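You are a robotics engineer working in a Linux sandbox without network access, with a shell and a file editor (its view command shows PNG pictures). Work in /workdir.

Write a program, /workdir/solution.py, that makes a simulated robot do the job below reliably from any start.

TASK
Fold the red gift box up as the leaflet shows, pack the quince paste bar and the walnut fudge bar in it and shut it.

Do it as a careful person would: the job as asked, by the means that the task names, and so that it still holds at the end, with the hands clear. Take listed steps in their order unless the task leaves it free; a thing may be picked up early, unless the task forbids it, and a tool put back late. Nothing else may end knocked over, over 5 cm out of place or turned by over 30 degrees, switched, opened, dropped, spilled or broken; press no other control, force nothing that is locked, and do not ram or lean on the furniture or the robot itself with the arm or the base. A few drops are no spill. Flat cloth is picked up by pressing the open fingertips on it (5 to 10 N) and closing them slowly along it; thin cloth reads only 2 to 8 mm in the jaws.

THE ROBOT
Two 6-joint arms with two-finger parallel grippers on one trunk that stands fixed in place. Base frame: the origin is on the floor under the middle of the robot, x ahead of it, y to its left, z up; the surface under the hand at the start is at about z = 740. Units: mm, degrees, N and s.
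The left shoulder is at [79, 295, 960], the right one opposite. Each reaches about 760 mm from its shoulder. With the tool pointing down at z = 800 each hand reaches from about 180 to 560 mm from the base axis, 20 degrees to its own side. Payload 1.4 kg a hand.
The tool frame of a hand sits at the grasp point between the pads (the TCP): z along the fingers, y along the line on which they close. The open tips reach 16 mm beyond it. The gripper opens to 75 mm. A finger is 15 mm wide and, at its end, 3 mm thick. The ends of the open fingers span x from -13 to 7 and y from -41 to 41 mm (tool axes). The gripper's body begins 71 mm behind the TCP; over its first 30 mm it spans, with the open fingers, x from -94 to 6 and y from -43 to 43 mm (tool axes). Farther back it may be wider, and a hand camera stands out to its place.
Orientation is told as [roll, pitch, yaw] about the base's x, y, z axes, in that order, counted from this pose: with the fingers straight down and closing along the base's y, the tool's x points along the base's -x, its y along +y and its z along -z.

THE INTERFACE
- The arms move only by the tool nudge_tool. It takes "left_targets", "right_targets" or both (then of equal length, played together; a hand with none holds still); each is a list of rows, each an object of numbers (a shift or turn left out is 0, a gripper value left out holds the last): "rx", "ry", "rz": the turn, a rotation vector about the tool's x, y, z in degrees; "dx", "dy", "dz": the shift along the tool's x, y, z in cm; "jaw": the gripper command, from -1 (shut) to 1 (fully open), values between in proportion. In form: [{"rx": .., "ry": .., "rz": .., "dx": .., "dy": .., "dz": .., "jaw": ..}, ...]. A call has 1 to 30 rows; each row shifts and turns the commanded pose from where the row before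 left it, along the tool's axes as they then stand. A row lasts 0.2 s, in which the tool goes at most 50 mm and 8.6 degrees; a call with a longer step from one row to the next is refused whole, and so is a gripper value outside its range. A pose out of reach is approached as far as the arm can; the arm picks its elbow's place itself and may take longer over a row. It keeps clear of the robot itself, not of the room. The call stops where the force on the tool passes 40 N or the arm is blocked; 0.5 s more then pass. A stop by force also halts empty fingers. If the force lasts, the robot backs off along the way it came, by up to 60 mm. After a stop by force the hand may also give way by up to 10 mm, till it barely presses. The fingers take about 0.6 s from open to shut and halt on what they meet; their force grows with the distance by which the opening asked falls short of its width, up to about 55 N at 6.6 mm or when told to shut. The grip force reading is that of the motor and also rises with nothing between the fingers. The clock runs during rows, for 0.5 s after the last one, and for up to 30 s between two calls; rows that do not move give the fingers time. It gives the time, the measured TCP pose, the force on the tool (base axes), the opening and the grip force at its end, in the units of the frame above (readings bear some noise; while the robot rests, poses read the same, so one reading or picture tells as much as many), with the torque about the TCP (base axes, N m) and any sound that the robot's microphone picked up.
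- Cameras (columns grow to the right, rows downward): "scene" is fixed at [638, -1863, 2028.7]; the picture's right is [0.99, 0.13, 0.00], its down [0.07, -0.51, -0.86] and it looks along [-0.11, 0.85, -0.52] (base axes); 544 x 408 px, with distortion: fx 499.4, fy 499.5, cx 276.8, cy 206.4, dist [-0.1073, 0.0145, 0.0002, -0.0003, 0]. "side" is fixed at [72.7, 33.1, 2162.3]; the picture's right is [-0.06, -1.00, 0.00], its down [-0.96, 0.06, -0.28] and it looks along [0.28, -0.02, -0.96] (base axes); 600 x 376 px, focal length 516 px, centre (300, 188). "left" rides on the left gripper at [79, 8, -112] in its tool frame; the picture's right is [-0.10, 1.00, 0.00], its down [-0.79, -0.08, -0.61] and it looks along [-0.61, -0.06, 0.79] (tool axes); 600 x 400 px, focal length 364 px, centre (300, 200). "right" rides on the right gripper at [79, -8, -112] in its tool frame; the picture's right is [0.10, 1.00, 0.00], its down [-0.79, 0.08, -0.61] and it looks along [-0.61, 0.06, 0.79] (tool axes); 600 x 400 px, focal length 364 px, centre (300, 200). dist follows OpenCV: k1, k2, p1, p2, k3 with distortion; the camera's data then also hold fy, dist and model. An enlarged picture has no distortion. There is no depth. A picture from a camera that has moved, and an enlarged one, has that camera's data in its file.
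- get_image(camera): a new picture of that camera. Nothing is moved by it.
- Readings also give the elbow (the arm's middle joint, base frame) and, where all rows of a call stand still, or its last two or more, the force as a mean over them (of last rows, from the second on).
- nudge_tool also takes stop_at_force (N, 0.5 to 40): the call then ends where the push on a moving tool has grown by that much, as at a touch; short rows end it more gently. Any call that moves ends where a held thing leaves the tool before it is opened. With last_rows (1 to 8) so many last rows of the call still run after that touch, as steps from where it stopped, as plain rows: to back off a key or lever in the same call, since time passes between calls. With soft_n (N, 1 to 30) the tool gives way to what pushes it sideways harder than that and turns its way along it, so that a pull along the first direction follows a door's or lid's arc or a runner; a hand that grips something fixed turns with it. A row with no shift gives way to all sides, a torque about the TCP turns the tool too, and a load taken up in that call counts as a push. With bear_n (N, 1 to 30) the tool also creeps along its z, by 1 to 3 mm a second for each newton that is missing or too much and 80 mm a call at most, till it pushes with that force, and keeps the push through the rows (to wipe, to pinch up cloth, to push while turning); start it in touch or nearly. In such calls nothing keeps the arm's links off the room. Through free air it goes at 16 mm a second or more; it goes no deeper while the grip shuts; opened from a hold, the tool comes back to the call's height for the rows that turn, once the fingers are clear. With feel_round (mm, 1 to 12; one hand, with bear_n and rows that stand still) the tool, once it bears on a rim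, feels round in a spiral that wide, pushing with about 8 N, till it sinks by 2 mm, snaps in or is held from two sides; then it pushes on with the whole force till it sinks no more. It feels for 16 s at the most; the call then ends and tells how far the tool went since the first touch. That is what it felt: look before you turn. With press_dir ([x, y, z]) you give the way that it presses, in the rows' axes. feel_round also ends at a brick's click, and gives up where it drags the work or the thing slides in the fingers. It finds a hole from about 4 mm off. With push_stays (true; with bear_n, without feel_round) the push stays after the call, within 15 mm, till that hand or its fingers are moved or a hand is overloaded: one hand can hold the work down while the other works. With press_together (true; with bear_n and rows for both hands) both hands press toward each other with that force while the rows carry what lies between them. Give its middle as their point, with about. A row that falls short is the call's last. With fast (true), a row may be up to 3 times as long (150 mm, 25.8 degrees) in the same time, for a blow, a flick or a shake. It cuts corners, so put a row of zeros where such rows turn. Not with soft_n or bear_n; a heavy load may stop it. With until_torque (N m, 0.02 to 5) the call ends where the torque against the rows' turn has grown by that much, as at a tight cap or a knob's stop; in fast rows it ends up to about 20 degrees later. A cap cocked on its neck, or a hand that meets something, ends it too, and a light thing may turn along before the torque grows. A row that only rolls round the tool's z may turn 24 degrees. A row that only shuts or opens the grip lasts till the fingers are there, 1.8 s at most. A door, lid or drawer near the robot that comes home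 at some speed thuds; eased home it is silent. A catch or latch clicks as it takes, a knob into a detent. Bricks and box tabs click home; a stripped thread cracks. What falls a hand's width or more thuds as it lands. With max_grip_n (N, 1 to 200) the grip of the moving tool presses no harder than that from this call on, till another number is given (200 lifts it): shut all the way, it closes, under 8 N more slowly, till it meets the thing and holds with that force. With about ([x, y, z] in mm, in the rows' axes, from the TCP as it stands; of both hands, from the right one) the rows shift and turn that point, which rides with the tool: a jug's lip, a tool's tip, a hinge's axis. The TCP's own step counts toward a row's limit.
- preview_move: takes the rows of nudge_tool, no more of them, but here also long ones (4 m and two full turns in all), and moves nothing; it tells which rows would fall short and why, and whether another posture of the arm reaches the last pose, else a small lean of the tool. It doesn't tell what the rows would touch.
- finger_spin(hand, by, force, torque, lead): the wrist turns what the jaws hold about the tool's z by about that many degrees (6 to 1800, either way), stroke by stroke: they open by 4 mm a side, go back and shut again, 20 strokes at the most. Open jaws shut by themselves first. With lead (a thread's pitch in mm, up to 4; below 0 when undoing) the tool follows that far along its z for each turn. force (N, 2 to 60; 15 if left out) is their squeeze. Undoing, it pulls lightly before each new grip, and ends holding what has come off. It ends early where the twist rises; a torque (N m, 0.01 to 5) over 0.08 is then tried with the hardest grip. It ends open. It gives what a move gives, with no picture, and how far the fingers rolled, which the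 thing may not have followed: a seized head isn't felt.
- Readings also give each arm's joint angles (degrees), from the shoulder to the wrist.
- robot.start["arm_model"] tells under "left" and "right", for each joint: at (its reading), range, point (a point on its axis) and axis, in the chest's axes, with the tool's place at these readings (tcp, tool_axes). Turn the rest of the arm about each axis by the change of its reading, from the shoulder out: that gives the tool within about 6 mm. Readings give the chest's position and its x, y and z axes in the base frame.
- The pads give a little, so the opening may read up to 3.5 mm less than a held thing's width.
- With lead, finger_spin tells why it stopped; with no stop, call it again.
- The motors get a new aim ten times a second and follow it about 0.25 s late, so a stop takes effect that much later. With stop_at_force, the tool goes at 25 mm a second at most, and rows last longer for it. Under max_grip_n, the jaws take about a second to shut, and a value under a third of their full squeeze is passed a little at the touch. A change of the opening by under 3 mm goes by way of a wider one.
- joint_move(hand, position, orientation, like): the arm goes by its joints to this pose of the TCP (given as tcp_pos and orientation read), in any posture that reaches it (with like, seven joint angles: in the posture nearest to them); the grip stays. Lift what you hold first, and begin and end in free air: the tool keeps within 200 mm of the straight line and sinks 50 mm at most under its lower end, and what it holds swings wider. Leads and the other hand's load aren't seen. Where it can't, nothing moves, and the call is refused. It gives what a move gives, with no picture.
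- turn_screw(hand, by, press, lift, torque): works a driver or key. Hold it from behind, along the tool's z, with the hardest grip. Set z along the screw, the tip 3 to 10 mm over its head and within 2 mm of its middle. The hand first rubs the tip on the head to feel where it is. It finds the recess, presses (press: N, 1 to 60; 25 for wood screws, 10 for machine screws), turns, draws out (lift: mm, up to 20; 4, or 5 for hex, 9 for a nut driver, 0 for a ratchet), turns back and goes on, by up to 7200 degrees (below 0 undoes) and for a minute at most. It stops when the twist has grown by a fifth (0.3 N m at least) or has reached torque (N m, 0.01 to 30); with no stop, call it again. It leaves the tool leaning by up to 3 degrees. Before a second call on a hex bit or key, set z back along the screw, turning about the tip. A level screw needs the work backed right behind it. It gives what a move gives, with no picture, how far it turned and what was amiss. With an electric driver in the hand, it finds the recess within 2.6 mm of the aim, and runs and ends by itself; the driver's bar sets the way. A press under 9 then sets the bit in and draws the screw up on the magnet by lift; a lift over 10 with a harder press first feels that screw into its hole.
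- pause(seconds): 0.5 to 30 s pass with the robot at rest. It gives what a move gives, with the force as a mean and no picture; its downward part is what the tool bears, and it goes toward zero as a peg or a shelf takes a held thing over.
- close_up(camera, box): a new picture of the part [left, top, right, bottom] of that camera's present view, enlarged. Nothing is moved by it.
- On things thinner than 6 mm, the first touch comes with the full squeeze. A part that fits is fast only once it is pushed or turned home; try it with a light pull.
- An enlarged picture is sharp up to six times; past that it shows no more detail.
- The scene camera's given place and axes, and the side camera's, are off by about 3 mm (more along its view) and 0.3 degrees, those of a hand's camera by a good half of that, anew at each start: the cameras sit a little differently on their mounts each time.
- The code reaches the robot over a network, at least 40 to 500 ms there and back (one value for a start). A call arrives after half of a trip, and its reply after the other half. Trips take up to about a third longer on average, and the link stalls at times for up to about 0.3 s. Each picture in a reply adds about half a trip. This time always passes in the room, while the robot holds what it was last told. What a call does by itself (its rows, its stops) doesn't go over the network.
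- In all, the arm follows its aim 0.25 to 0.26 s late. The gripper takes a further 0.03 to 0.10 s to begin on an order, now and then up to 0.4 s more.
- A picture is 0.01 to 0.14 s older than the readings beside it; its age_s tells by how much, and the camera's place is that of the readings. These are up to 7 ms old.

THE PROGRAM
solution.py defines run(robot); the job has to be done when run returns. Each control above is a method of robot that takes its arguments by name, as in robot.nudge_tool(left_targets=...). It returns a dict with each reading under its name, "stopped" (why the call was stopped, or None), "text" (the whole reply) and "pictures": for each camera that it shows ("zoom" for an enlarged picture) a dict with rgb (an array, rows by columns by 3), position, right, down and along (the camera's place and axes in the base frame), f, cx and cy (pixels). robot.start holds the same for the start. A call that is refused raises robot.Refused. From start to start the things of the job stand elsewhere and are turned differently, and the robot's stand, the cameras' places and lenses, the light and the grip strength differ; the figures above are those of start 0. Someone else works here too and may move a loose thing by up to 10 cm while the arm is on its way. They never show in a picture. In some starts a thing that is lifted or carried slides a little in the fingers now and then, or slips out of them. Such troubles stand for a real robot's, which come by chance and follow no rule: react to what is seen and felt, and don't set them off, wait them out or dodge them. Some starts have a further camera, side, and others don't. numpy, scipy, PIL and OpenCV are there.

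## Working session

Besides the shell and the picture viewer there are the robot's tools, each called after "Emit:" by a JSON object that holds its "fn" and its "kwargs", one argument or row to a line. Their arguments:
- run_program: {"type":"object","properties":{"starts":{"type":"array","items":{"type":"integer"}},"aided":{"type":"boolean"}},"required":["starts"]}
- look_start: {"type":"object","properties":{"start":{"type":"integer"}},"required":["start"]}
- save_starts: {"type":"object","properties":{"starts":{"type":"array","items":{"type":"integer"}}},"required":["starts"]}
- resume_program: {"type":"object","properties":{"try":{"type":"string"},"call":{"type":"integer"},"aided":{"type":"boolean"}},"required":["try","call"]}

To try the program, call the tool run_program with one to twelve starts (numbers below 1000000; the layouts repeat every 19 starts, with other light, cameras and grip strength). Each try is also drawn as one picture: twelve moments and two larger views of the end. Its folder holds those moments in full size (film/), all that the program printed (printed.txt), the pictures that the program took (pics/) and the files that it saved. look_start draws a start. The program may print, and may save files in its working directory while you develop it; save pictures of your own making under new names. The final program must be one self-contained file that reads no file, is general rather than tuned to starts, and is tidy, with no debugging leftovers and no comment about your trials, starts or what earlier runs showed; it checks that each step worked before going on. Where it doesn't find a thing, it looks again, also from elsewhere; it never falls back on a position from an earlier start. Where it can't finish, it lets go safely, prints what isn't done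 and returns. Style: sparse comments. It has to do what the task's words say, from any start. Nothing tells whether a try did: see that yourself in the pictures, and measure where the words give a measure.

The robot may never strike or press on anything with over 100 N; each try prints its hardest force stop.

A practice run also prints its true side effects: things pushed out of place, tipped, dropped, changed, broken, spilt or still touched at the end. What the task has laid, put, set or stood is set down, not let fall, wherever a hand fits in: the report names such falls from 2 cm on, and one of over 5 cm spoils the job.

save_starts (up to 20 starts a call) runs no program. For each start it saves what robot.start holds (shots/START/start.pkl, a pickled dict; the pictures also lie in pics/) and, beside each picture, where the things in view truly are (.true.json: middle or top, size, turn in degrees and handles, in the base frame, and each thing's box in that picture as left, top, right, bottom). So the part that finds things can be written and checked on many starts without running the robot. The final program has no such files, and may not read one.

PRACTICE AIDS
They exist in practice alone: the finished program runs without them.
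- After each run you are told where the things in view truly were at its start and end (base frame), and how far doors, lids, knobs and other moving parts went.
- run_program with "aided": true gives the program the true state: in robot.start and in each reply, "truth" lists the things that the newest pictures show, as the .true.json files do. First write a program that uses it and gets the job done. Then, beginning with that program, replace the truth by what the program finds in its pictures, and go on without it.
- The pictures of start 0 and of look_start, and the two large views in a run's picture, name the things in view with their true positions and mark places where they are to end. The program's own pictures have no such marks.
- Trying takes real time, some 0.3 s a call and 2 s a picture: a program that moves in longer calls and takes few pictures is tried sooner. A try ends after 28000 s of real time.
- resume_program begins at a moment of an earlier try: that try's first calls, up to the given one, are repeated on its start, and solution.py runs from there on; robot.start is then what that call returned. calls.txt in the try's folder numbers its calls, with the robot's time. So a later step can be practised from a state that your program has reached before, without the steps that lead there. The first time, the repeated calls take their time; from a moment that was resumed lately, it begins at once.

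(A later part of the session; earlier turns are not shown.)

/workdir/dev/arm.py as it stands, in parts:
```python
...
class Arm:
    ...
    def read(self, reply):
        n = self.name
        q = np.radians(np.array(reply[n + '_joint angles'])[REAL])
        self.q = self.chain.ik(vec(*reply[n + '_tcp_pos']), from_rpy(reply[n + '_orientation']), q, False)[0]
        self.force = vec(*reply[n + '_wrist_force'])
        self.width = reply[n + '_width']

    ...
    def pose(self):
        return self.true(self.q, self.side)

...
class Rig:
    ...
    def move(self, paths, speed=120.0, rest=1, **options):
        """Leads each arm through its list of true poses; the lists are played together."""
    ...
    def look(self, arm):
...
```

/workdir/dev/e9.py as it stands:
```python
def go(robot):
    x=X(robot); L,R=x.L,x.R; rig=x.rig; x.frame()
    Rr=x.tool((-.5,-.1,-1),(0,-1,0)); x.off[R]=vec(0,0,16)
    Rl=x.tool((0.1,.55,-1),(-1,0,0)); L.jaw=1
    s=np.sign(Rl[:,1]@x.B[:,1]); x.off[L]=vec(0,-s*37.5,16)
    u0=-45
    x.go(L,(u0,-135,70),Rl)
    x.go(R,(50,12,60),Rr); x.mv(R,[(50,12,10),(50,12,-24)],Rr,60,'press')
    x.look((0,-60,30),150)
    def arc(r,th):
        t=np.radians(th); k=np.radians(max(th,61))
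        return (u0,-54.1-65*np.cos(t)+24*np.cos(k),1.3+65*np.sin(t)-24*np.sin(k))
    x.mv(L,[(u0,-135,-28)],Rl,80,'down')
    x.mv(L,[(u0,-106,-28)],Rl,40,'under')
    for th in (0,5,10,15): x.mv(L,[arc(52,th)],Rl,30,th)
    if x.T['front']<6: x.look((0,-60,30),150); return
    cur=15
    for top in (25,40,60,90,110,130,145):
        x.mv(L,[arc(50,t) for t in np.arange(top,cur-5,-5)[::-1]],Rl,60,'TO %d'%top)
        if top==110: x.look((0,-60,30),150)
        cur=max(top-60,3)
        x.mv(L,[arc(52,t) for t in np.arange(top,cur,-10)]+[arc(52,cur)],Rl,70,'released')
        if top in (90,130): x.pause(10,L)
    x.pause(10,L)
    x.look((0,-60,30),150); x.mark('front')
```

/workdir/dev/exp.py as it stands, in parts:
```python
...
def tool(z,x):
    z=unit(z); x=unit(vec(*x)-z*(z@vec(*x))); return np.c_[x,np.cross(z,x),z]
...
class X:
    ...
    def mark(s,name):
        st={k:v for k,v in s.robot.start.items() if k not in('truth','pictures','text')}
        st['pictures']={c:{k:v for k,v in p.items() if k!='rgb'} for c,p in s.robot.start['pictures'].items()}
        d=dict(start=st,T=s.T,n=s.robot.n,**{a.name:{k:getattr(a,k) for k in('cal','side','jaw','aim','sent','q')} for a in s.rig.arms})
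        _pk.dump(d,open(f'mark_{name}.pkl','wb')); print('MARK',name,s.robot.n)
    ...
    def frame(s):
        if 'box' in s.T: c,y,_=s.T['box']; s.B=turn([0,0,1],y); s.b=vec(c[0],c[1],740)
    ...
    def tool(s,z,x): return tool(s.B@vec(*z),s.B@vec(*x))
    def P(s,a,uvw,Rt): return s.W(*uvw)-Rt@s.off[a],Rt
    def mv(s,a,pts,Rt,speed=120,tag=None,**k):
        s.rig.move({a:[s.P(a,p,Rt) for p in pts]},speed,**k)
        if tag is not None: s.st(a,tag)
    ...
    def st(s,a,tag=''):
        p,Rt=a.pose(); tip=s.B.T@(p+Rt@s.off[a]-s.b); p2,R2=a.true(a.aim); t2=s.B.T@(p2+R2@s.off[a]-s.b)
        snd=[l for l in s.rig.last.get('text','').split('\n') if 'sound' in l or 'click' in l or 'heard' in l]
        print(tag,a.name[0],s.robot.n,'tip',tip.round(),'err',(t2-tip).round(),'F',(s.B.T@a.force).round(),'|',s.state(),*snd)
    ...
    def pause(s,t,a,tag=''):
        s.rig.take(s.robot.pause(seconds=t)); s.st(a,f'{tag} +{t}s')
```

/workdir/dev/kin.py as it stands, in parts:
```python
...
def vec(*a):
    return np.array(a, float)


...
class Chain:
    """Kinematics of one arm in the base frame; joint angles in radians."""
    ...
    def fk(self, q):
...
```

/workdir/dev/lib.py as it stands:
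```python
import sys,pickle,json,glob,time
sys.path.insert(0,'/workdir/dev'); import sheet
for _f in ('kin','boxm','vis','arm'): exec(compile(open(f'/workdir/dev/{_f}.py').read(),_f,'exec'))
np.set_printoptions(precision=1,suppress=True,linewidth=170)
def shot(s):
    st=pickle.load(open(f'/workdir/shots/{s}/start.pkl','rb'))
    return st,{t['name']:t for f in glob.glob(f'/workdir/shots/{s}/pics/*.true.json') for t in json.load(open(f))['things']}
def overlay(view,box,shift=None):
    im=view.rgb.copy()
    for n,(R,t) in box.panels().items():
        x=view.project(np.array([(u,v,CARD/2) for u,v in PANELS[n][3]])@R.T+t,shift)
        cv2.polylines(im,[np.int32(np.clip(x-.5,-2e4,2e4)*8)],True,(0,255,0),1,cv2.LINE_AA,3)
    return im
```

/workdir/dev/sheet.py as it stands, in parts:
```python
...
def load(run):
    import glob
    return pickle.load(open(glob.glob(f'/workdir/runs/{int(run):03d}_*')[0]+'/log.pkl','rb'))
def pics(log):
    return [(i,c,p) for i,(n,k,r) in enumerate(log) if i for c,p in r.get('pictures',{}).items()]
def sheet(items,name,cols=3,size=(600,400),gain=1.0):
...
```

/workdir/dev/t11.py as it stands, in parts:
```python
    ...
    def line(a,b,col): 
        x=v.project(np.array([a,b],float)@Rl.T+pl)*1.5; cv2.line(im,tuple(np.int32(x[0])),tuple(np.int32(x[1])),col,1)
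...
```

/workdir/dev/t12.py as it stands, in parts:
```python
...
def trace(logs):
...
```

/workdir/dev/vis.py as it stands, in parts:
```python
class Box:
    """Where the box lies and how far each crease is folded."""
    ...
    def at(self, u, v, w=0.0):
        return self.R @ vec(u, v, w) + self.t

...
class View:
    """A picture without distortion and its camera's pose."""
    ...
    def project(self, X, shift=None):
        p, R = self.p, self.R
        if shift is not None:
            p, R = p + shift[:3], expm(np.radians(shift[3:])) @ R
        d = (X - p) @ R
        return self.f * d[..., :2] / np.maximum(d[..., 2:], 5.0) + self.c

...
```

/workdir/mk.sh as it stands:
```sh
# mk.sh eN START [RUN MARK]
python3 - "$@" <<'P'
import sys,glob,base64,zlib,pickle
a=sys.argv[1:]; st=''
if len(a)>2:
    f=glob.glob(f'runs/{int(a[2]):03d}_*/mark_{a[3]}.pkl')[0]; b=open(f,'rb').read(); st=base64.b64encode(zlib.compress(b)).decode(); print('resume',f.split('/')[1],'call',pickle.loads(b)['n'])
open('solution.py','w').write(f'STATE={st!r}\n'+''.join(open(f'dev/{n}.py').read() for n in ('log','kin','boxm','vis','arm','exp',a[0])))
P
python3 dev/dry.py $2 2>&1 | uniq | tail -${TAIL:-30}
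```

Emit:
{"fn": "resume_program", "kwargs": {
  "try": "014_start12",
  "call": 69,
  "aided": true
}}

```text
start 12: the program ran to its end; ended at 127 s after 11 calls; force stops 0; side effects: gift box is still touched; picture: runs/017_start12/film.png
truly, at the start (base frame, mm): red gift box middle [442.0, 135.0, 741.0], turned -96.0 degrees; quince paste bar middle [611.0, 311.0, 749.0], turned 65.0 degrees; red gift box inside top [446.0, 135.0, 743.0], turned -96.0 degrees; walnut fudge bar middle [532.0, -299.0, 749.0], turned 38.0 degrees; red gift box left inner wall middle [463.0, 326.0, 741.0], turned to 0.0 degrees (shut 90.0, open 0.0); red gift box left front ear middle [369.0, 253.0, 741.0], turned to -0.0 degrees (shut 90.0, open 0.0); red gift box left wall top middle [459.0, 291.0, 741.0], turned to 0.0 degrees (shut 90.0, open 0.0); red gift box left outer wall middle [455.0, 255.0, 741.0], turned to -0.0 degrees (shut 90.0, open 0.0)
truly, at the end (base frame, mm): red gift box middle [413.0, 111.0, 741.0], turned -94.0 degrees; quince paste bar middle [611.0, 311.0, 749.0], turned 65.0 degrees; red gift box inside top [417.0, 111.0, 743.0], turned -94.0 degrees; walnut fudge bar middle [532.0, -299.0, 749.0], turned 38.0 degrees; red gift box front wall middle [327.0, 116.0, 742.0], turned to 0.1 degrees (shut 90.0, open 0.0); red gift box right outer wall middle [406.0, -10.0, 741.0], turned to 0.0 degrees (shut 90.0, open 0.0); red gift box left front ear middle [335.0, 225.0, 742.0], turned to 0.0 degrees (shut 90.0, open 0.0); red gift box right back ear middle [492.0, -3.0, 742.0], turned to 0.0 degrees (shut 90.0, open 0.0); red gift box back wall middle [500.0, 106.0, 741.0], turned to 0.0 degrees (shut 90.0, open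 0.0); red gift box right wall top middle [404.0, -46.0, 742.0], turned to 0.1 degrees (shut 90.0, open 0.0); red gift box right front ear middle [322.0, 8.0, 742.0], turned to 0.0 degrees (shut 90.0, open 0.0); red gift box left outer wall middle [421.0, 232.0, 742.0], turned to 0.0 degrees (shut 90.0, open 0.0); red gift box right inner wall middle [402.0, -81.0, 742.0], turned to -0.0 degrees (shut 90.0, open 0.0); red gift box left wall top middle [423.0, 268.0, 742.0], turned to -0.0 degrees (shut 90.0, open 0.0); red gift box right lid wing middle [578.0, 0.0, 742.0], turned to 0.0 degrees (shut 90.0, open 0.0); red gift box lid middle [585.0, 101.0, 742.0], turned to -0.0 degrees (shut 90.0, open 0.0)
truly, parts that move: red gift box left inner wall turns from 90 (shut) to 0 (open) degrees: 0 at the start, 0 to 0.7 on the way, 0.7 at the end; red gift box left front ear turns from 90 (shut) to 0 (open) degrees: -0 at the start, -0 to -0 on the way, 0 at the end; red gift box left wall top turns from 90 (shut) to 0 (open) degrees: 0 at the start, 0 to 0 on the way, -0 at the end; red gift box left outer wall turns from 90 (shut) to 0 (open) degrees: -0 at the start, -0 to -0 on the way, 0 at the end; red gift box right back ear turns from 90 (shut) to 0 (open) degrees: 0 at the start, 0 to 0 on the way, 0 at the end; red gift box left back ear turns from 90 (shut) to 0 (open) degrees: 0 at the start, 0 to 0 on the way, 0 at the end; red gift box right wall top turns from 90 (shut) to 0 (open) degrees: 0.1 at the start, 0.1 to 0.1 on the way, 0.1 at the end; red gift box right outer wall turns from 90 (shut) to 0 (open) degrees: 0 at the start, 0 to 0 on the way, 0 at the end
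press r 72 tip [43. 14. -0.] err [  7.  -2. -24.] F [ 4. -2.  9.] |  box 413,111,741 -94 0
   look  box 413,111,741 -94 0
down l 74 tip [ -50. -139.  -31.] err [5. 4. 3.] F [-1.  0.  2.] |  box 413,111,741 -94 0
under l 75 tip [ -46. -116.  -31.] err [ 1. 10.  3.] F [-0. -5.  0.] |  box 413,111,741 -94 0
0 l 76 tip [ -46. -117.  -23.] err [1. 9. 4.] F [ 1.  0. -3.] |  box 413,111,741 -94 0
5 l 77 tip [ -46. -117.  -17.] err [ 1. 10.  3.] F [ 0. -1. -4.] |  box 413,111,741 -94 0
10 l 78 tip [ -45. -117.  -12.] err [-0. 10.  4.] F [ 1. -1. -4.] |  box 413,111,741 -94 0
15 l 79 tip [ -45. -117.   -7.] err [ 0. 11.  4.] F [ 1. -3. -4.] |  box 413,111,741 -94 0
   look  box 413,111,741 -94 0
real time 25.3 calls 80
```

```bash
cd /workdir/dev; cat > t13.py <<'E'
from t12 import *
l10=sheet.load(10); l14=sheet.load(14); l15=sheet.load(17)
for i,h,Q,q0,q,F in trace(l10+l14[1:21]+l15[1:]):
    if h=='left' and i>69: print(i,len(Q)-1,'q',np.degrees(q).round(),'moved',np.degrees(q-q0),'cmdmoved',np.degrees(Q[-1]-Q[0]),'err',np.degrees(Q[-1]-q),F)
print(l15[6][2]['text'])
E
python3 t13.py
```

```text
70 14 q [ 45.  -4. 147.  11. 104. -57.] moved [ 37.9 -54.9  73.9 -40.3  13.7 -56. ] cmdmoved [ 38.3 -53.3  75.2 -42.7  14.1 -56.9] err [ 0.7 -0.2  0.6 -1.2  1.2 -0.1] [ 2.1  0.  -0.8]
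74 8 q [ 45.  23. 153. -21. 104. -56.] moved [  0.6  27.2   6.7 -32.8   0.3   0.5] cmdmoved [  0.2  28.1   6.4 -32.1   0.1   0.9] err [ 0.4  0.8  0.2 -0.5  0.9  0.3] [0.5 1.1 2.1]
75 5 q [ 41.  25. 148. -17. 101. -60.] moved [-4.4  1.9 -5.8  4.7 -3.5 -3.3] cmdmoved [-5.2  2.5 -7.4  4.5 -4.  -4.6] err [-0.4  1.3 -1.3 -0.7  0.4 -1. ] [-4.8  0.6  0.2]
76 3 q [ 41.  23. 148. -14. 101. -59.] moved [ 0.  -2.3  0.1  2.2 -0.2  0.1] cmdmoved [ 0.5 -4.8  1.1  2.3  0.4  0.8] err [ 0.  -1.2 -0.3 -0.7  1.  -0.3] [ 0.  -0.8 -2.9]
77 2 q [ 41.  21. 148. -13. 101. -59.] moved [-0.  -1.9  0.   1.6 -0.1  0. ] cmdmoved [-0.1 -1.6 -0.8  1.7 -0.1 -0.2] err [-0.1 -0.9 -1.1 -0.6  1.  -0.5] [-1.2 -0.4 -3.8]
78 2 q [ 41.  20. 147. -11. 100. -59.] moved [-0.  -1.2 -0.4  1.8 -0.1 -0.1] cmdmoved [-0.3 -1.5 -0.5  1.7 -0.3 -0.5] err [-0.4 -1.1 -1.2 -0.7  0.9 -1. ] [-0.7 -0.8 -4.3]
79 2 q [ 41.  19. 147.  -9. 100. -60.] moved [-0.1 -1.2 -0.3  1.8 -0.1 -0.4] cmdmoved [-0.2 -1.3 -0.4  1.7 -0.1 -0.3] err [-0.5 -1.2 -1.3 -0.7  0.9 -0.8] [-3.2 -0.9 -3.8]
time_s: 122.4
left_tcp_pos: [328.1, 158.5, 743.2]
left_orientation: [25.8, -3.2, -98.9]
left_wrist_force: [-4.8, 0.6, 0.2]
left_wrist_torque: [-0.01, -0.01, 0.06]
left_width: 75.0
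left_grip_force: 0.0
left_joint angles: [40.9, 25.4, 0.0, 147.5, -16.7, 100.9, -59.6]
left_elbow: [162.5, 214.3, 1200.0]
right_tcp_pos: [423.3, 56.4, 760.4]
right_orientation: [30.4, 6.7, -3.8]
right_wrist_force: [-2.8, -3.8, 8.9]
right_wrist_torque: [-0.05, -0.04, 0.02]
right_width: 0.0
right_grip_force: 44.3
right_joint angles: [32.7, 62.1, 0.0, 68.6, 34.9, 62.2, 41.9]
right_elbow: [271.3, -163.6, 1085.1]
left joints allow a turn about the tool's z of: [50.0, -190.0]
chest position: [-0.0, 0.0, 960.0]
chest axes: [[1.0, 0.0, 0.0001], [0.0, 1.0, 0.0001], [-0.0001, -0.0001, 1.0]]
```

```bash
cd /workdir/dev; cat > t14.py <<'E'
from lib import *
log=sheet.load(10); box=Box(442,135,-96); ims=[]
S=pickle.load(open('s10.pkl','rb'))
for (i,c,p),(_,_,_,(pp,RR)) in list(zip(sheet.pics(log),S))[::2]:
    v=View(p); v.p,v.R=box.at(*pp),box.R@RR
    x,y=np.meshgrid(np.arange(400,220,-.6),np.arange(270,0,-.6),indexing='ij')
    px=v.project(np.dstack([x,y,np.full_like(x,740)])).astype('f4')-.5
    im=cv2.remap(v.rgb,px[...,0],px[...,1],cv2.INTER_LINEAR)
    for X in (280,300,320): cv2.line(im,(0,int((400-X)/.6)),(60,int((400-X)/.6)),(0,255,0))
    ims.append((i,im))
sheet.sheet(ims,'s',3,(450,300))
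E
python3 t14.py
```

```text
(no output)
```

View /workdir/pics/s.png

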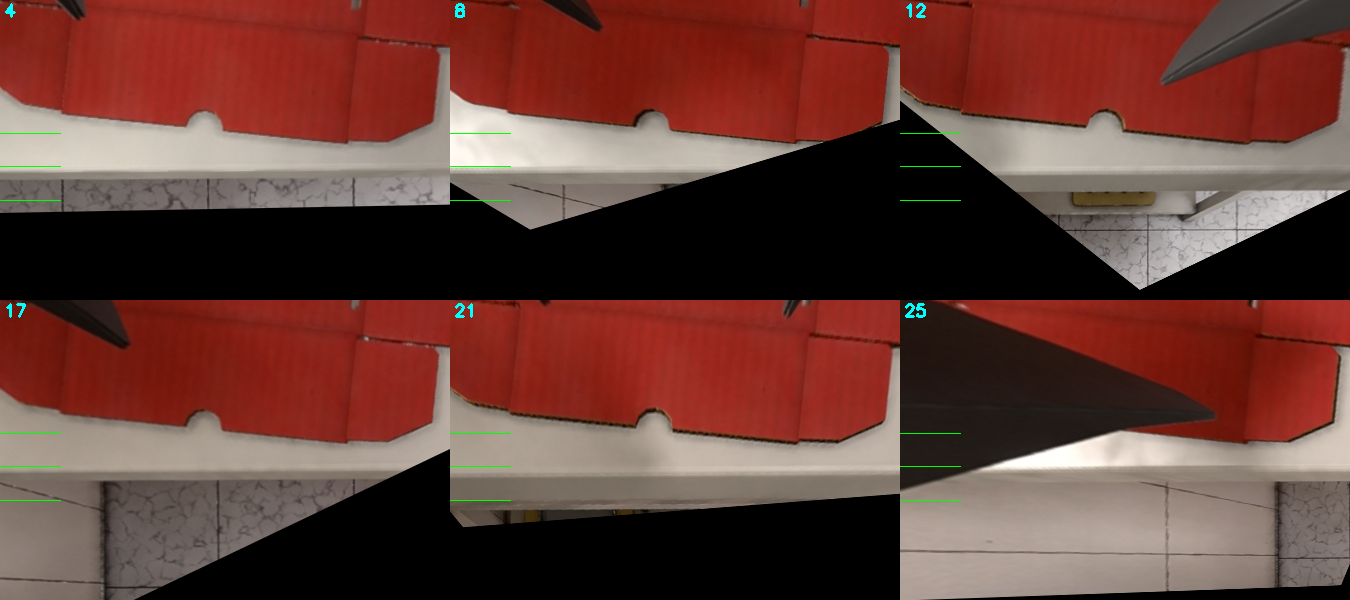

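```bash
cd /workdir; python3 - <<'E'
s=open('dev/e9.py').read()
s=s.replace("    Rr=x.tool((-.5","""    Rl=x.tool((0,0.1,-1),(0,-1,0)); L.jaw=-1; x.off[L]=x.off[R]=vec(7,0,16)
    def both(v,w,speed,tag=None):
        rig.move({L:[x.P(L,(-147,v,w),Rl)],R:[x.P(R,(147,v,w),Rl)]},speed)
        if tag: x.st(L,tag); x.st(R,tag)
    both(66,10,100); both(66,-2,50); both(27,-2,40,'pushed'); both(45,0,60); both(45,40,80,'up'); x.frame()
    Rr=x.tool((-.5""")
open('dev/e9.py','w').write(s)
E
sh mk.sh e9 12 14 over
```

```text
resume 014_start12 call 69
sim time 24.199999999999967
```

Emit:
{"fn": "resume_program", "kwargs": {
  "try": "014_start12",
  "call": 69,
  "aided": true
}}

```text
start 12: the program ran to its end; ended at 134 s after 16 calls; force stops 0; side effects: gift box is still touched; gift box front is still touched; picture: runs/018_start12/film.png
truly, at the start (base frame, mm): red gift box middle [442.0, 135.0, 741.0], turned -96.0 degrees; quince paste bar middle [611.0, 311.0, 749.0], turned 65.0 degrees; red gift box inside top [446.0, 135.0, 743.0], turned -96.0 degrees; walnut fudge bar middle [532.0, -299.0, 749.0], turned 38.0 degrees; red gift box left inner wall middle [463.0, 326.0, 741.0], turned to 0.0 degrees (shut 90.0, open 0.0); red gift box left front ear middle [369.0, 253.0, 741.0], turned to -0.0 degrees (shut 90.0, open 0.0); red gift box left wall top middle [459.0, 291.0, 741.0], turned to 0.0 degrees (shut 90.0, open 0.0); red gift box left outer wall middle [455.0, 255.0, 741.0], turned to -0.0 degrees (shut 90.0, open 0.0)
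truly, at the end (base frame, mm): red gift box middle [395.0, 113.0, 741.0], turned -94.0 degrees; quince paste bar middle [611.0, 311.0, 749.0], turned 65.0 degrees; red gift box inside top [399.0, 113.0, 743.0], turned -94.0 degrees; walnut fudge bar middle [532.0, -299.0, 749.0], turned 38.0 degrees; red gift box front wall middle [309.0, 119.0, 744.0], turned to 3.6 degrees (shut 90.0, open 0.0); red gift box right outer wall middle [387.0, -7.0, 742.0], turned to 0.0 degrees (shut 90.0, open 0.0); red gift box left front ear middle [317.0, 227.0, 743.0], turned to 0.0 degrees (shut 90.0, open 0.0); red gift box right back ear middle [473.0, -1.0, 742.0], turned to 0.0 degrees (shut 90.0, open 0.0); red gift box back wall middle [481.0, 108.0, 741.0], turned to 0.0 degrees (shut 90.0, open 0.0); red gift box right wall top middle [385.0, -43.0, 742.0], turned to 0.1 degrees (shut 90.0, open 0.0); red gift box right front ear middle [303.0, 10.0, 743.0], turned to 0.0 degrees (shut 90.0, open 0.0); red gift box left outer wall middle [403.0, 234.0, 742.0], turned to -0.0 degrees (shut 90.0, open 0.0); red gift box right inner wall middle [383.0, -78.0, 742.0], turned to -0.0 degrees (shut 90.0, open 0.0); red gift box left wall top middle [405.0, 270.0, 742.0], turned to -0.0 degrees (shut 90.0, open 0.0); red gift box right lid wing middle [560.0, 2.0, 742.0], turned to 0.0 degrees (shut 90.0, open 0.0); red gift box lid middle [566.0, 103.0, 742.0], turned to 0.0 degrees (shut 90.0, open 0.0)
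truly, parts that move: red gift box left inner wall turns from 90 (shut) to 0 (open) degrees: 0 at the start, 0 to 0.7 on the way, 0.7 at the end; red gift box left front ear turns from 90 (shut) to 0 (open) degrees: -0 at the start, -0 to -0 on the way, 0 at the end; red gift box left wall top turns from 90 (shut) to 0 (open) degrees: 0 at the start, 0 to 0 on the way, -0 at the end; red gift box left outer wall turns from 90 (shut) to 0 (open) degrees: -0 at the start, -0 to -0 on the way, -0 at the end; red gift box right back ear turns from 90 (shut) to 0 (open) degrees: 0 at the start, 0 to 0 on the way, 0 at the end; red gift box left back ear turns from 90 (shut) to 0 (open) degrees: 0 at the start, 0 to 0 on the way, 0 at the end; red gift box right wall top turns from 90 (shut) to 0 (open) degrees: 0.1 at the start, 0.1 to 0.1 on the way, 0.1 at the end; red gift box right outer wall turns from 90 (shut) to 0 (open) degrees: 0 at the start, 0 to 0 on the way, 0 at the end
pushed l 72 tip [-150.   36.   -3.] err [ 3. -9.  1.] F [-0.  5. -0.] |  box 399,105,742 -92 0
pushed r 72 tip [147.  47.  -2.] err [  0. -20.  -0.] F [-3.  6.  1.] |  box 399,105,742 -92 0
up l 74 tip [-149.   43.   40.] err [ 2.  2. -0.] F [-0.  0. -1.] |  box 393,104,741 -92 0
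up r 74 tip [152.  44.  35.] err [-5.  1.  5.] F [-1.  1. -1.] |  box 393,104,741 -92 0
press r 77 tip [43. 16. -0.] err [  7.  -4. -24.] F [ 6. -4. 10.] |  box 393,111,741 -92 0
   look  box 393,111,741 -92 0
down l 79 tip [ -49. -138.  -30.] err [4. 3. 2.] F [0. 1. 2.] |  box 393,111,741 -92 0
under l 80 tip [ -45. -107.  -28.] err [-0.  1. -0.] F [-2. -1.  2.] |  box 393,111,741 -92 0
0 l 81 tip [ -46. -108.  -19.] err [ 1.  0. -1.] F [ 0. -0. -2.] | front=2 box 393,112,741 -93 0
5 l 82 tip [ -47. -108.  -13.] err [ 2.  1. -1.] F [-0. -1. -4.] | front=5 box 394,112,742 -93 0
10 l 83 tip [ -48. -111.   -9.] err [3. 5. 0.] F [-0. -0. -4.] | front=4 box 394,113,741 -93 0
15 l 84 tip [ -49. -112.   -4.] err [4. 7. 1.] F [ 0. -2. -3.] | front=4 box 395,113,741 -94 0
   look front=4 box 395,113,741 -94 0
real time 36.1 calls 85
```

```bash
cd /workdir; python3 - <<'E'
s=open('dev/e9.py').read()
a=s.index("    def arc")
s=s[:a].replace("(0.1,.55,-1)","(0.1,.8,-1)").replace("both(27,-2","both(17,-2").replace("both(45,0,60); both(45,40","both(40,0,60); both(40,40")+'''    def arc(th):
        t=np.radians(th); k=np.radians(max(th,51))
        return vec(u0,-54.1-65*np.cos(t)+24*np.cos(k),1.3+65*np.sin(t)-24*np.sin(k))
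    x.mv(L,[(u0,-135,-28)],Rl,80,'down')
    x.mv(L,[(u0,-100,-28)],Rl,40,'under'); x.mark('under')
    bias=vec(0,6,0)
    def to(th,tag,speed=40):
        nonlocal bias
        x.mv(L,[arc(th)+bias],Rl,speed,tag); p,Rt=L.pose(); bias=bias+0.7*(arc(th)-x.B.T@(p+Rt@x.off[L]-x.b))
    for th in (0,5,10,15,20): to(th,th)
    if x.T['front']<10: x.look((0,-60,30),150); return
    cur=20
    for top in (25,45,90,115,140):
        for t in np.arange(top,cur,-12)[::-1]: to(t,'  %d'%t)
        to(top,'TO %d'%top)
        if top==115: x.look((0,-60,30),150)
        cur=max(top-60,0); bias*=0
        x.mv(L,[arc(t) for t in np.arange(top,cur,-10)]+[arc(cur)],Rl,70,'released')
        if top in (90,140): x.pause(10,L)
    x.look((0,-60,30),150); x.mark('front')
'''
open('dev/e9.py','w').write(s)
E
sh mk.sh e9 12 14 over
```

```text
resume 014_start12 call 69
sim time 26.49999999999996
```

Emit:
{"fn": "resume_program", "kwargs": {
  "try": "014_start12",
  "call": 69,
  "aided": true
}}

```text
start 12: the program crashed; ended at 128 s after 10 calls; force stops 0; side effects: gift box is still touched; picture: runs/019_start12/film.png
truly, at the start (base frame, mm): red gift box middle [442.0, 135.0, 741.0], turned -96.0 degrees; quince paste bar middle [611.0, 311.0, 749.0], turned 65.0 degrees; red gift box inside top [446.0, 135.0, 743.0], turned -96.0 degrees; walnut fudge bar middle [532.0, -299.0, 749.0], turned 38.0 degrees; red gift box left inner wall middle [463.0, 326.0, 741.0], turned to 0.0 degrees (shut 90.0, open 0.0); red gift box left front ear middle [369.0, 253.0, 741.0], turned to -0.0 degrees (shut 90.0, open 0.0); red gift box left wall top middle [459.0, 291.0, 741.0], turned to 0.0 degrees (shut 90.0, open 0.0); red gift box left outer wall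 middle [455.0, 255.0, 741.0], turned to -0.0 degrees (shut 90.0, open 0.0)
truly, at the end (base frame, mm): red gift box middle [384.0, 111.0, 741.0], turned -92.0 degrees; quince paste bar middle [611.0, 311.0, 749.0], turned 65.0 degrees; red gift box inside top [388.0, 111.0, 743.0], turned -92.0 degrees; walnut fudge bar middle [532.0, -299.0, 749.0], turned 38.0 degrees; red gift box front wall middle [298.0, 115.0, 742.0], turned to 0.1 degrees (shut 90.0, open 0.0); red gift box right outer wall middle [379.0, -10.0, 741.0], turned to 0.0 degrees (shut 90.0, open 0.0); red gift box left front ear middle [303.0, 223.0, 742.0], turned to 0.0 degrees (shut 90.0, open 0.0); red gift box right back ear middle [465.0, -1.0, 742.0], turned to 0.0 degrees (shut 90.0, open 0.0); red gift box back wall middle [470.0, 108.0, 741.0], turned to 0.0 degrees (shut 90.0, open 0.0); red gift box right wall top middle [378.0, -45.0, 742.0], turned to 0.1 degrees (shut 90.0, open 0.0); red gift box right front ear middle [295.0, 6.0, 742.0], turned to 0.0 degrees (shut 90.0, open 0.0); red gift box right inner wall middle [376.0, -81.0, 742.0], turned to -0.0 degrees (shut 90.0, open 0.0); red gift box left outer wall middle [389.0, 232.0, 742.0], turned to 0.1 degrees (shut 90.0, open 0.0); red gift box right lid wing middle [551.0, 4.0, 742.0], turned to 0.0 degrees (shut 90.0, open 0.0); red gift box lid middle [555.0, 105.0, 742.0], turned to 0.0 degrees (shut 90.0, open 0.0); red gift box left wall top middle [390.0, 268.0, 742.0], turned to -0.0 degrees (shut 90.0, open 0.0)
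truly, parts that move: red gift box left inner wall turns from 90 (shut) to 0 (open) degrees: 0 at the start, 0 to 0.7 on the way, 0.7 at the end; red gift box left front ear turns from 90 (shut) to 0 (open) degrees: -0 at the start, -0 to -0 on the way, 0 at the end; red gift box left wall top turns from 90 (shut) to 0 (open) degrees: 0 at the start, 0 to 0 on the way, -0 at the end; red gift box left outer wall turns from 90 (shut) to 0 (open) degrees: -0 at the start, -0 to 0.1 on the way, 0.1 at the end; red gift box right back ear turns from 90 (shut) to 0 (open) degrees: 0 at the start, 0 to 0 on the way, 0 at the end; red gift box left back ear turns from 90 (shut) to 0 (open) degrees: 0 at the start, 0 to 0 on the way, 0 at the end; red gift box right wall top turns from 90 (shut) to 0 (open) degrees: 0.1 at the start, 0.1 to 0.1 on the way, 0.1 at the end; red gift box right outer wall turns from 90 (shut) to 0 (open) degrees: 0 at the start, 0 to 0 on the way, 0 at the end
pushed l 72 tip [-150.   26.   -3.] err [ 3. -9.  1.] F [-1.  5. -1.] |  box 388,105,742 -92 0
pushed r 72 tip [149.  35.  -2.] err [ -2. -18.  -0.] F [-3.  7.  1.] |  box 388,105,742 -92 0
up l 74 tip [-149.   37.   40.] err [ 2.  3. -0.] F [-1.  0. -1.] |  box 384,105,742 -92 0
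up r 74 tip [153.  38.  35.] err [-6.  2.  5.] F [-1.  1. -2.] |  box 384,105,742 -92 0
press r 77 tip [44. 15. -1.] err [  6.  -3. -23.] F [ 5. -3. 11.] |  box 384,111,741 -92 0
   look  box 384,111,741 -92 0
real time 27.1 calls 79
Traceback (most recent call last):
  File "solution.py", line 546, in run
    try: go(robot)
         ~~^^^^^^^
  File "solution.py", line 627, in go
    x.mv(L,[(u0,-135,-28)],Rl,80,'down')
    ~~~~^^^^^^^^^^^^^^^^^^^^^^^^^^^^^^^^
  File "solution.py", line 594, in mv
    s.rig.move({a:[s.P(a,p,Rt) for p in pts]},speed,**k)
    ~~~~~~~~~~^^^^^^^^^^^^^^^^^^^^^^^^^^^^^^^^^^^^^^^^^^
  File "solution.py", line 458, in move
    return self.play(rows, **options)
           ~~~~~~~~~^^^^^^^^^^^^^^^^^
  File "solution.py", line 432, in play
    raise Failed([l for l in reply['text'].split('\n') if 'out of reach' in l][0])
<run_path>.Failed: left hand out of reach, approached as far as the arm can: row 6 (row 6: the arm would meet the robot's body; short by 10.0 mm and 0.0 degrees)
```

```bash
cd /workdir
cat > dev/e10.py <<'E'
def go(robot):
    x=X(robot); L,R=x.L,x.R; rig=x.rig; x.frame()
    x.look((-100,0,0),170)
    Rr=x.tool((-.1,0.2,-1),(0,-1,0)); R.jaw=-1
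    x.go(L,(-236,0,60),x.tool((0.2,0.1,-1),(0,-1,0)))
    x.go(R,(30,0,60),Rr); x.mv(R,[(30,0,10),(30,0,-28)],Rr,60,'press')
    def arc(r,th,pre): th=np.radians(th); return (-88.3-(r-pre)*np.cos(th),0,(r-pre*.3)*np.sin(th))
    for tilt,depth,pre in ((.2,-12,25),(.45,-12,25),(0,-12,30),(.2,-8,40)):
        x.frame(); Rl=x.tool((tilt,0.0,-1),(0,-1,0)); L.jaw=1
        s=np.sign(Rl[:,1]@x.B[:,0]); x.off[L]=vec(0,-s*37.5,16)
        print('==',tilt,depth,pre)
        x.mv(L,[(-231,0,40),(-231,0,8),(-231,0,depth)],Rl,70,'down')
        x.mv(L,[(-224+pre,0,depth)],Rl,40,'in')
        for th in (2,6,12,20,30):
            x.mv(L,[arc(135,th,pre)],Rl,30,th)
            if th>5 and x.T['outerL']<1.5: break
        else:
            x.mv(L,[arc(135,30,0),arc(135,30,-20)],Rl,50,'off'); x.pause(5,L); x.mark('set'); return
        x.mv(L,[(-240,0,60)],Rl,100)
E
sh mk.sh e10 12 10 dragged
```

```text
resume 010_start12 call 49
== 0.2 -12 25
== 0.45 -12 25
== 0 -12 30
== 0.2 -8 40
sim time 43.80000000000006
```

Emit:
{"fn": "resume_program", "kwargs": {
  "try": "010_start12",
  "call": 49,
  "aided": true
}}

```text
start 12: the program ran to its end; ended at 137 s after 31 calls; force stops 0; side effects: gift box is still touched; picture: runs/020_start12/film.png
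truly, at the start (base frame, mm): red gift box middle [442.0, 135.0, 741.0], turned -96.0 degrees; quince paste bar middle [611.0, 311.0, 749.0], turned 65.0 degrees; red gift box inside top [446.0, 135.0, 743.0], turned -96.0 degrees; walnut fudge bar middle [532.0, -299.0, 749.0], turned 38.0 degrees; red gift box left inner wall middle [463.0, 326.0, 741.0], turned to 0.0 degrees (shut 90.0, open 0.0); red gift box left front ear middle [369.0, 253.0, 741.0], turned to -0.0 degrees (shut 90.0, open 0.0); red gift box left wall top middle [459.0, 291.0, 741.0], turned to 0.0 degrees (shut 90.0, open 0.0); red gift box left outer wall middle [455.0, 255.0, 741.0], turned to -0.0 degrees (shut 90.0, open 0.0)
truly, at the end (base frame, mm): red gift box middle [443.0, 104.0, 741.0], turned -94.0 degrees; quince paste bar middle [611.0, 311.0, 749.0], turned 65.0 degrees; red gift box inside top [447.0, 104.0, 743.0], turned -94.0 degrees; walnut fudge bar middle [532.0, -299.0, 749.0], turned 38.0 degrees; red gift box left inner wall middle [457.0, 294.0, 751.0], turned to -0.4 degrees (shut 90.0, open 0.0); red gift box front wall middle [357.0, 111.0, 742.0], turned to 0.1 degrees (shut 90.0, open 0.0); red gift box right outer wall middle [433.0, -17.0, 742.0], turned to 0.0 degrees (shut 90.0, open 0.0); red gift box back wall middle [529.0, 97.0, 741.0], turned to 0.0 degrees (shut 90.0, open 0.0); red gift box left wall top middle [455.0, 260.0, 742.0], turned to 15.0 degrees (shut 90.0, open 0.0); red gift box right front ear middle [349.0, 2.0, 742.0], turned to 0.0 degrees (shut 90.0, open 0.0); red gift box left outer wall middle [452.0, 225.0, 742.0], turned to 0.0 degrees (shut 90.0, open 0.0); red gift box right back ear middle [519.0, -11.0, 742.0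], turned to 0.0 degrees (shut 90.0, open 0.0); red gift box right wall top middle [431.0, -52.0, 742.0], turned to -0.0 degrees (shut 90.0, open 0.0); red gift box left front ear middle [366.0, 219.0, 742.0], turned to -0.0 degrees (shut 90.0, open 0.0); red gift box left back ear middle [536.0, 206.0, 742.0], turned to 0.0 degrees (shut 90.0, open 0.0); red gift box right inner wall middle [428.0, -87.0, 742.0], turned to -0.0 degrees (shut 90.0, open 0.0)
truly, parts that move: red gift box left inner wall turns from 90 (shut) to 0 (open) degrees: 0 at the start, -0.4 to 14.7 on the way, -0.4 at the end; red gift box left front ear turns from 90 (shut) to 0 (open) degrees: -0 at the start, -0 to -0 on the way, -0 at the end; red gift box left wall top turns from 90 (shut) to 0 (open) degrees: 0 at the start, 0 to 39.9 on the way, 15 at the end; red gift box left outer wall turns from 90 (shut) to 0 (open) degrees: -0 at the start, -0 to 7 on the way, 0 at the end; red gift box back wall turns from 90 (shut) to 0 (open) degrees: -0 at the start, -0 to -0 on the way, 0 at the end; red gift box right outer wall turns from 90 (shut) to 0 (open) degrees: 0 at the start, 0 to 0 on the way, 0 at the end; red gift box front wall turns from 90 (shut) to 0 (open) degrees: 0.1 at the start, 0.1 to 0.1 on the way, 0.1 at the end; red gift box right back ear turns from 90 (shut) to 0 (open) degrees: 0 at the start, 0 to 0 on the way, 0 at the end
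,104,741 -94 0
== 0.2 -12 25
down l 54 tip [-232.    3.   -3.] err [ 1. -3. -9.] F [-1. -0.  8.] |  box 442,104,741 -94 0
in l 55 tip [-227.    4.   -3.] err [28. -4. -9.] F [-5.  5.  4.] |  box 442,104,741 -94 0
2 l 56 tip [-221.    2.    3.] err [22. -2.  2.] F [-4.  1. -3.] | outerL=2 box 442,104,741 -94 0
6 l 57 tip [-220.    2.   12.] err [22. -2.  1.] F [-4. -1. -2.] | innerL=2 topL=2 outerL=4 box 442,104,741 -94 0
12 l 58 tip [-218.    2.   25.] err [22. -2.  2.] F [-2. -1. -3.] | innerL=4 topL=5 outerL=7 box 442,104,741 -94 0
20 l 59 tip [-198.   -4.   41.] err [6. 4. 3.] F [-0. -0. -2.] |  box 442,104,741 -94 0
== 0.45 -12 25
down l 61 tip [-233.    3.   -2.] err [  2.  -3. -10.] F [ 0. -2.  8.] |  box 442,104,741 -94 0
in l 62 tip [-227.    4.   -2.] err [ 28.  -4. -10.] F [-8.  4.  6.] |  box 442,104,741 -94 0
2 l 63 tip [-221.    4.    1.] err [23. -4.  3.] F [-4. -0. -2.] |  box 442,104,741 -94 0
6 l 64 tip [-221.    4.    9.] err [23. -4.  5.] F [-5.  1. -2.] | innerL=2 topL=2 outerL=2 box 442,104,741 -94 0
12 l 65 tip [-196.   -4.   23.] err [0. 4. 4.] F [-1.  0. -2.] |  box 442,104,741 -94 0
== 0 -12 30
down l 67 tip [-233.    2.   -1.] err [  2.  -2. -11.] F [-1. -0.  9.] |  box 442,104,741 -94 0
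in l 68 tip [-229.    2.    6.] err [ 35.  -2. -18.] F [-8. -1. 11.] |  box 442,104,741 -94 0
2 l 69 tip [-197.   -2.    6.] err [ 4.  2. -2.] F [-1.  0. -2.] |  box 442,104,741 -94 0
6 l 70 tip [-197.   -4.   11.] err [5. 4. 2.] F [ 0. -1. -2.] |  box 442,104,741 -94 0
== 0.2 -8 40
down l 72 tip [-232.    3.   -3.] err [ 1. -3. -5.] F [-0.  1.  7.] |  box 442,104,741 -94 0
in l 73 tip [-220.    4.   -2.] err [36. -4. -6.] F [-9.  5.  3.] |  box 442,104,741 -94 0
2 l 74 tip [-220.    4.    2.] err [37. -4.  2.] F [-8.  0. -3.] | outerL=2 box 442,104,741 -94 0
6 l 75 tip [-219.    4.   12.] err [36. -4.  1.] F [-7.  1. -2.] | innerL=4 topL=4 outerL=3 box 442,104,741 -94 0
12 l 76 tip [-215.    4.   27.] err [34. -4. -1.] F [-7. -0. -1.] | innerL=10 topL=11 outerL=3 box 442,104,741 -94 0
20 l 77 tip [-207.    4.   44.] err [30. -4. -2.] F [-6. -1. -1.] | innerL=15 topL=17 outerL=6 box 442,104,741 -94 0
30 l 78 tip [-188.    2.   62.] err [17. -2. -0.] F [-3. -0. -1.] | innerL=14 topL=40 outerL=7 box 442,104,741 -94 0
off l 79 tip [-223.   -2.   71.] err [ 1.  2. -0.] F [ 1. -4. -0.] | topL=15 box 443,104,741 -94 0
 +5s l 80 tip [-224.   -2.   71.] err [ 1.  2. -0.] F [ 1. -4. -0.] | topL=15 box 443,104,741 -94 0
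MARK set 80
real time 109.8 calls 80
```

```bash
cd /workdir
cd dev; cat > t15.py <<'E'
from t12 import *
np.set_printoptions(precision=2)
l10=sheet.load(10); rows=[]
for logs in (l10+sheet.load(20)[1:], l10+sheet.load(11)[1:], l10+sheet.load(14)[1:21]+sheet.load(18)[1:]):
    st=logs[0][2]; ch={h:Chain(st['arm_model'][h],vec(*st['chest position'])) for h in ('left','right')}
    for i,h,Q,q0,q,F in trace(logs):
        r=logs[i][2]; J=ch[h].fk(q)[2]; tau=J[:3].T@F/1000+J[3:].T@vec(*r[h+'_wrist_torque'])
        if np.abs(Q[-1]-Q[-2]).max()<np.radians(1.5): rows.append(np.r_[Q[-1]-q,tau])
D=np.array(rows); print(len(D))
for j in range(6):
    A=np.c_[D[:,j],np.ones(len(D))]; c=np.linalg.lstsq(A,-D[:,6+j],rcond=None)[0]; print(j,c,(A@c+D[:,6+j]).std(),np.degrees(abs(D[:,j]).max()))
E
python3 t15.py
```

```text
93
0 [54.53  0.03] 0.33558348452057346 2.8088836237003894
1 [31.06  0.19] 1.1102989850995215 4.658860467682168
2 [64.3   0.12] 0.593771352358236 1.6370616271606335
3 [10.55 -0.3 ] 0.8071794873946919 5.15976429488044
4 [12.13  0.03] 0.21700636577932628 6.193121002028859
5 [ 8.7  -0.01] 0.07179400979860245 2.9160223740899136
```

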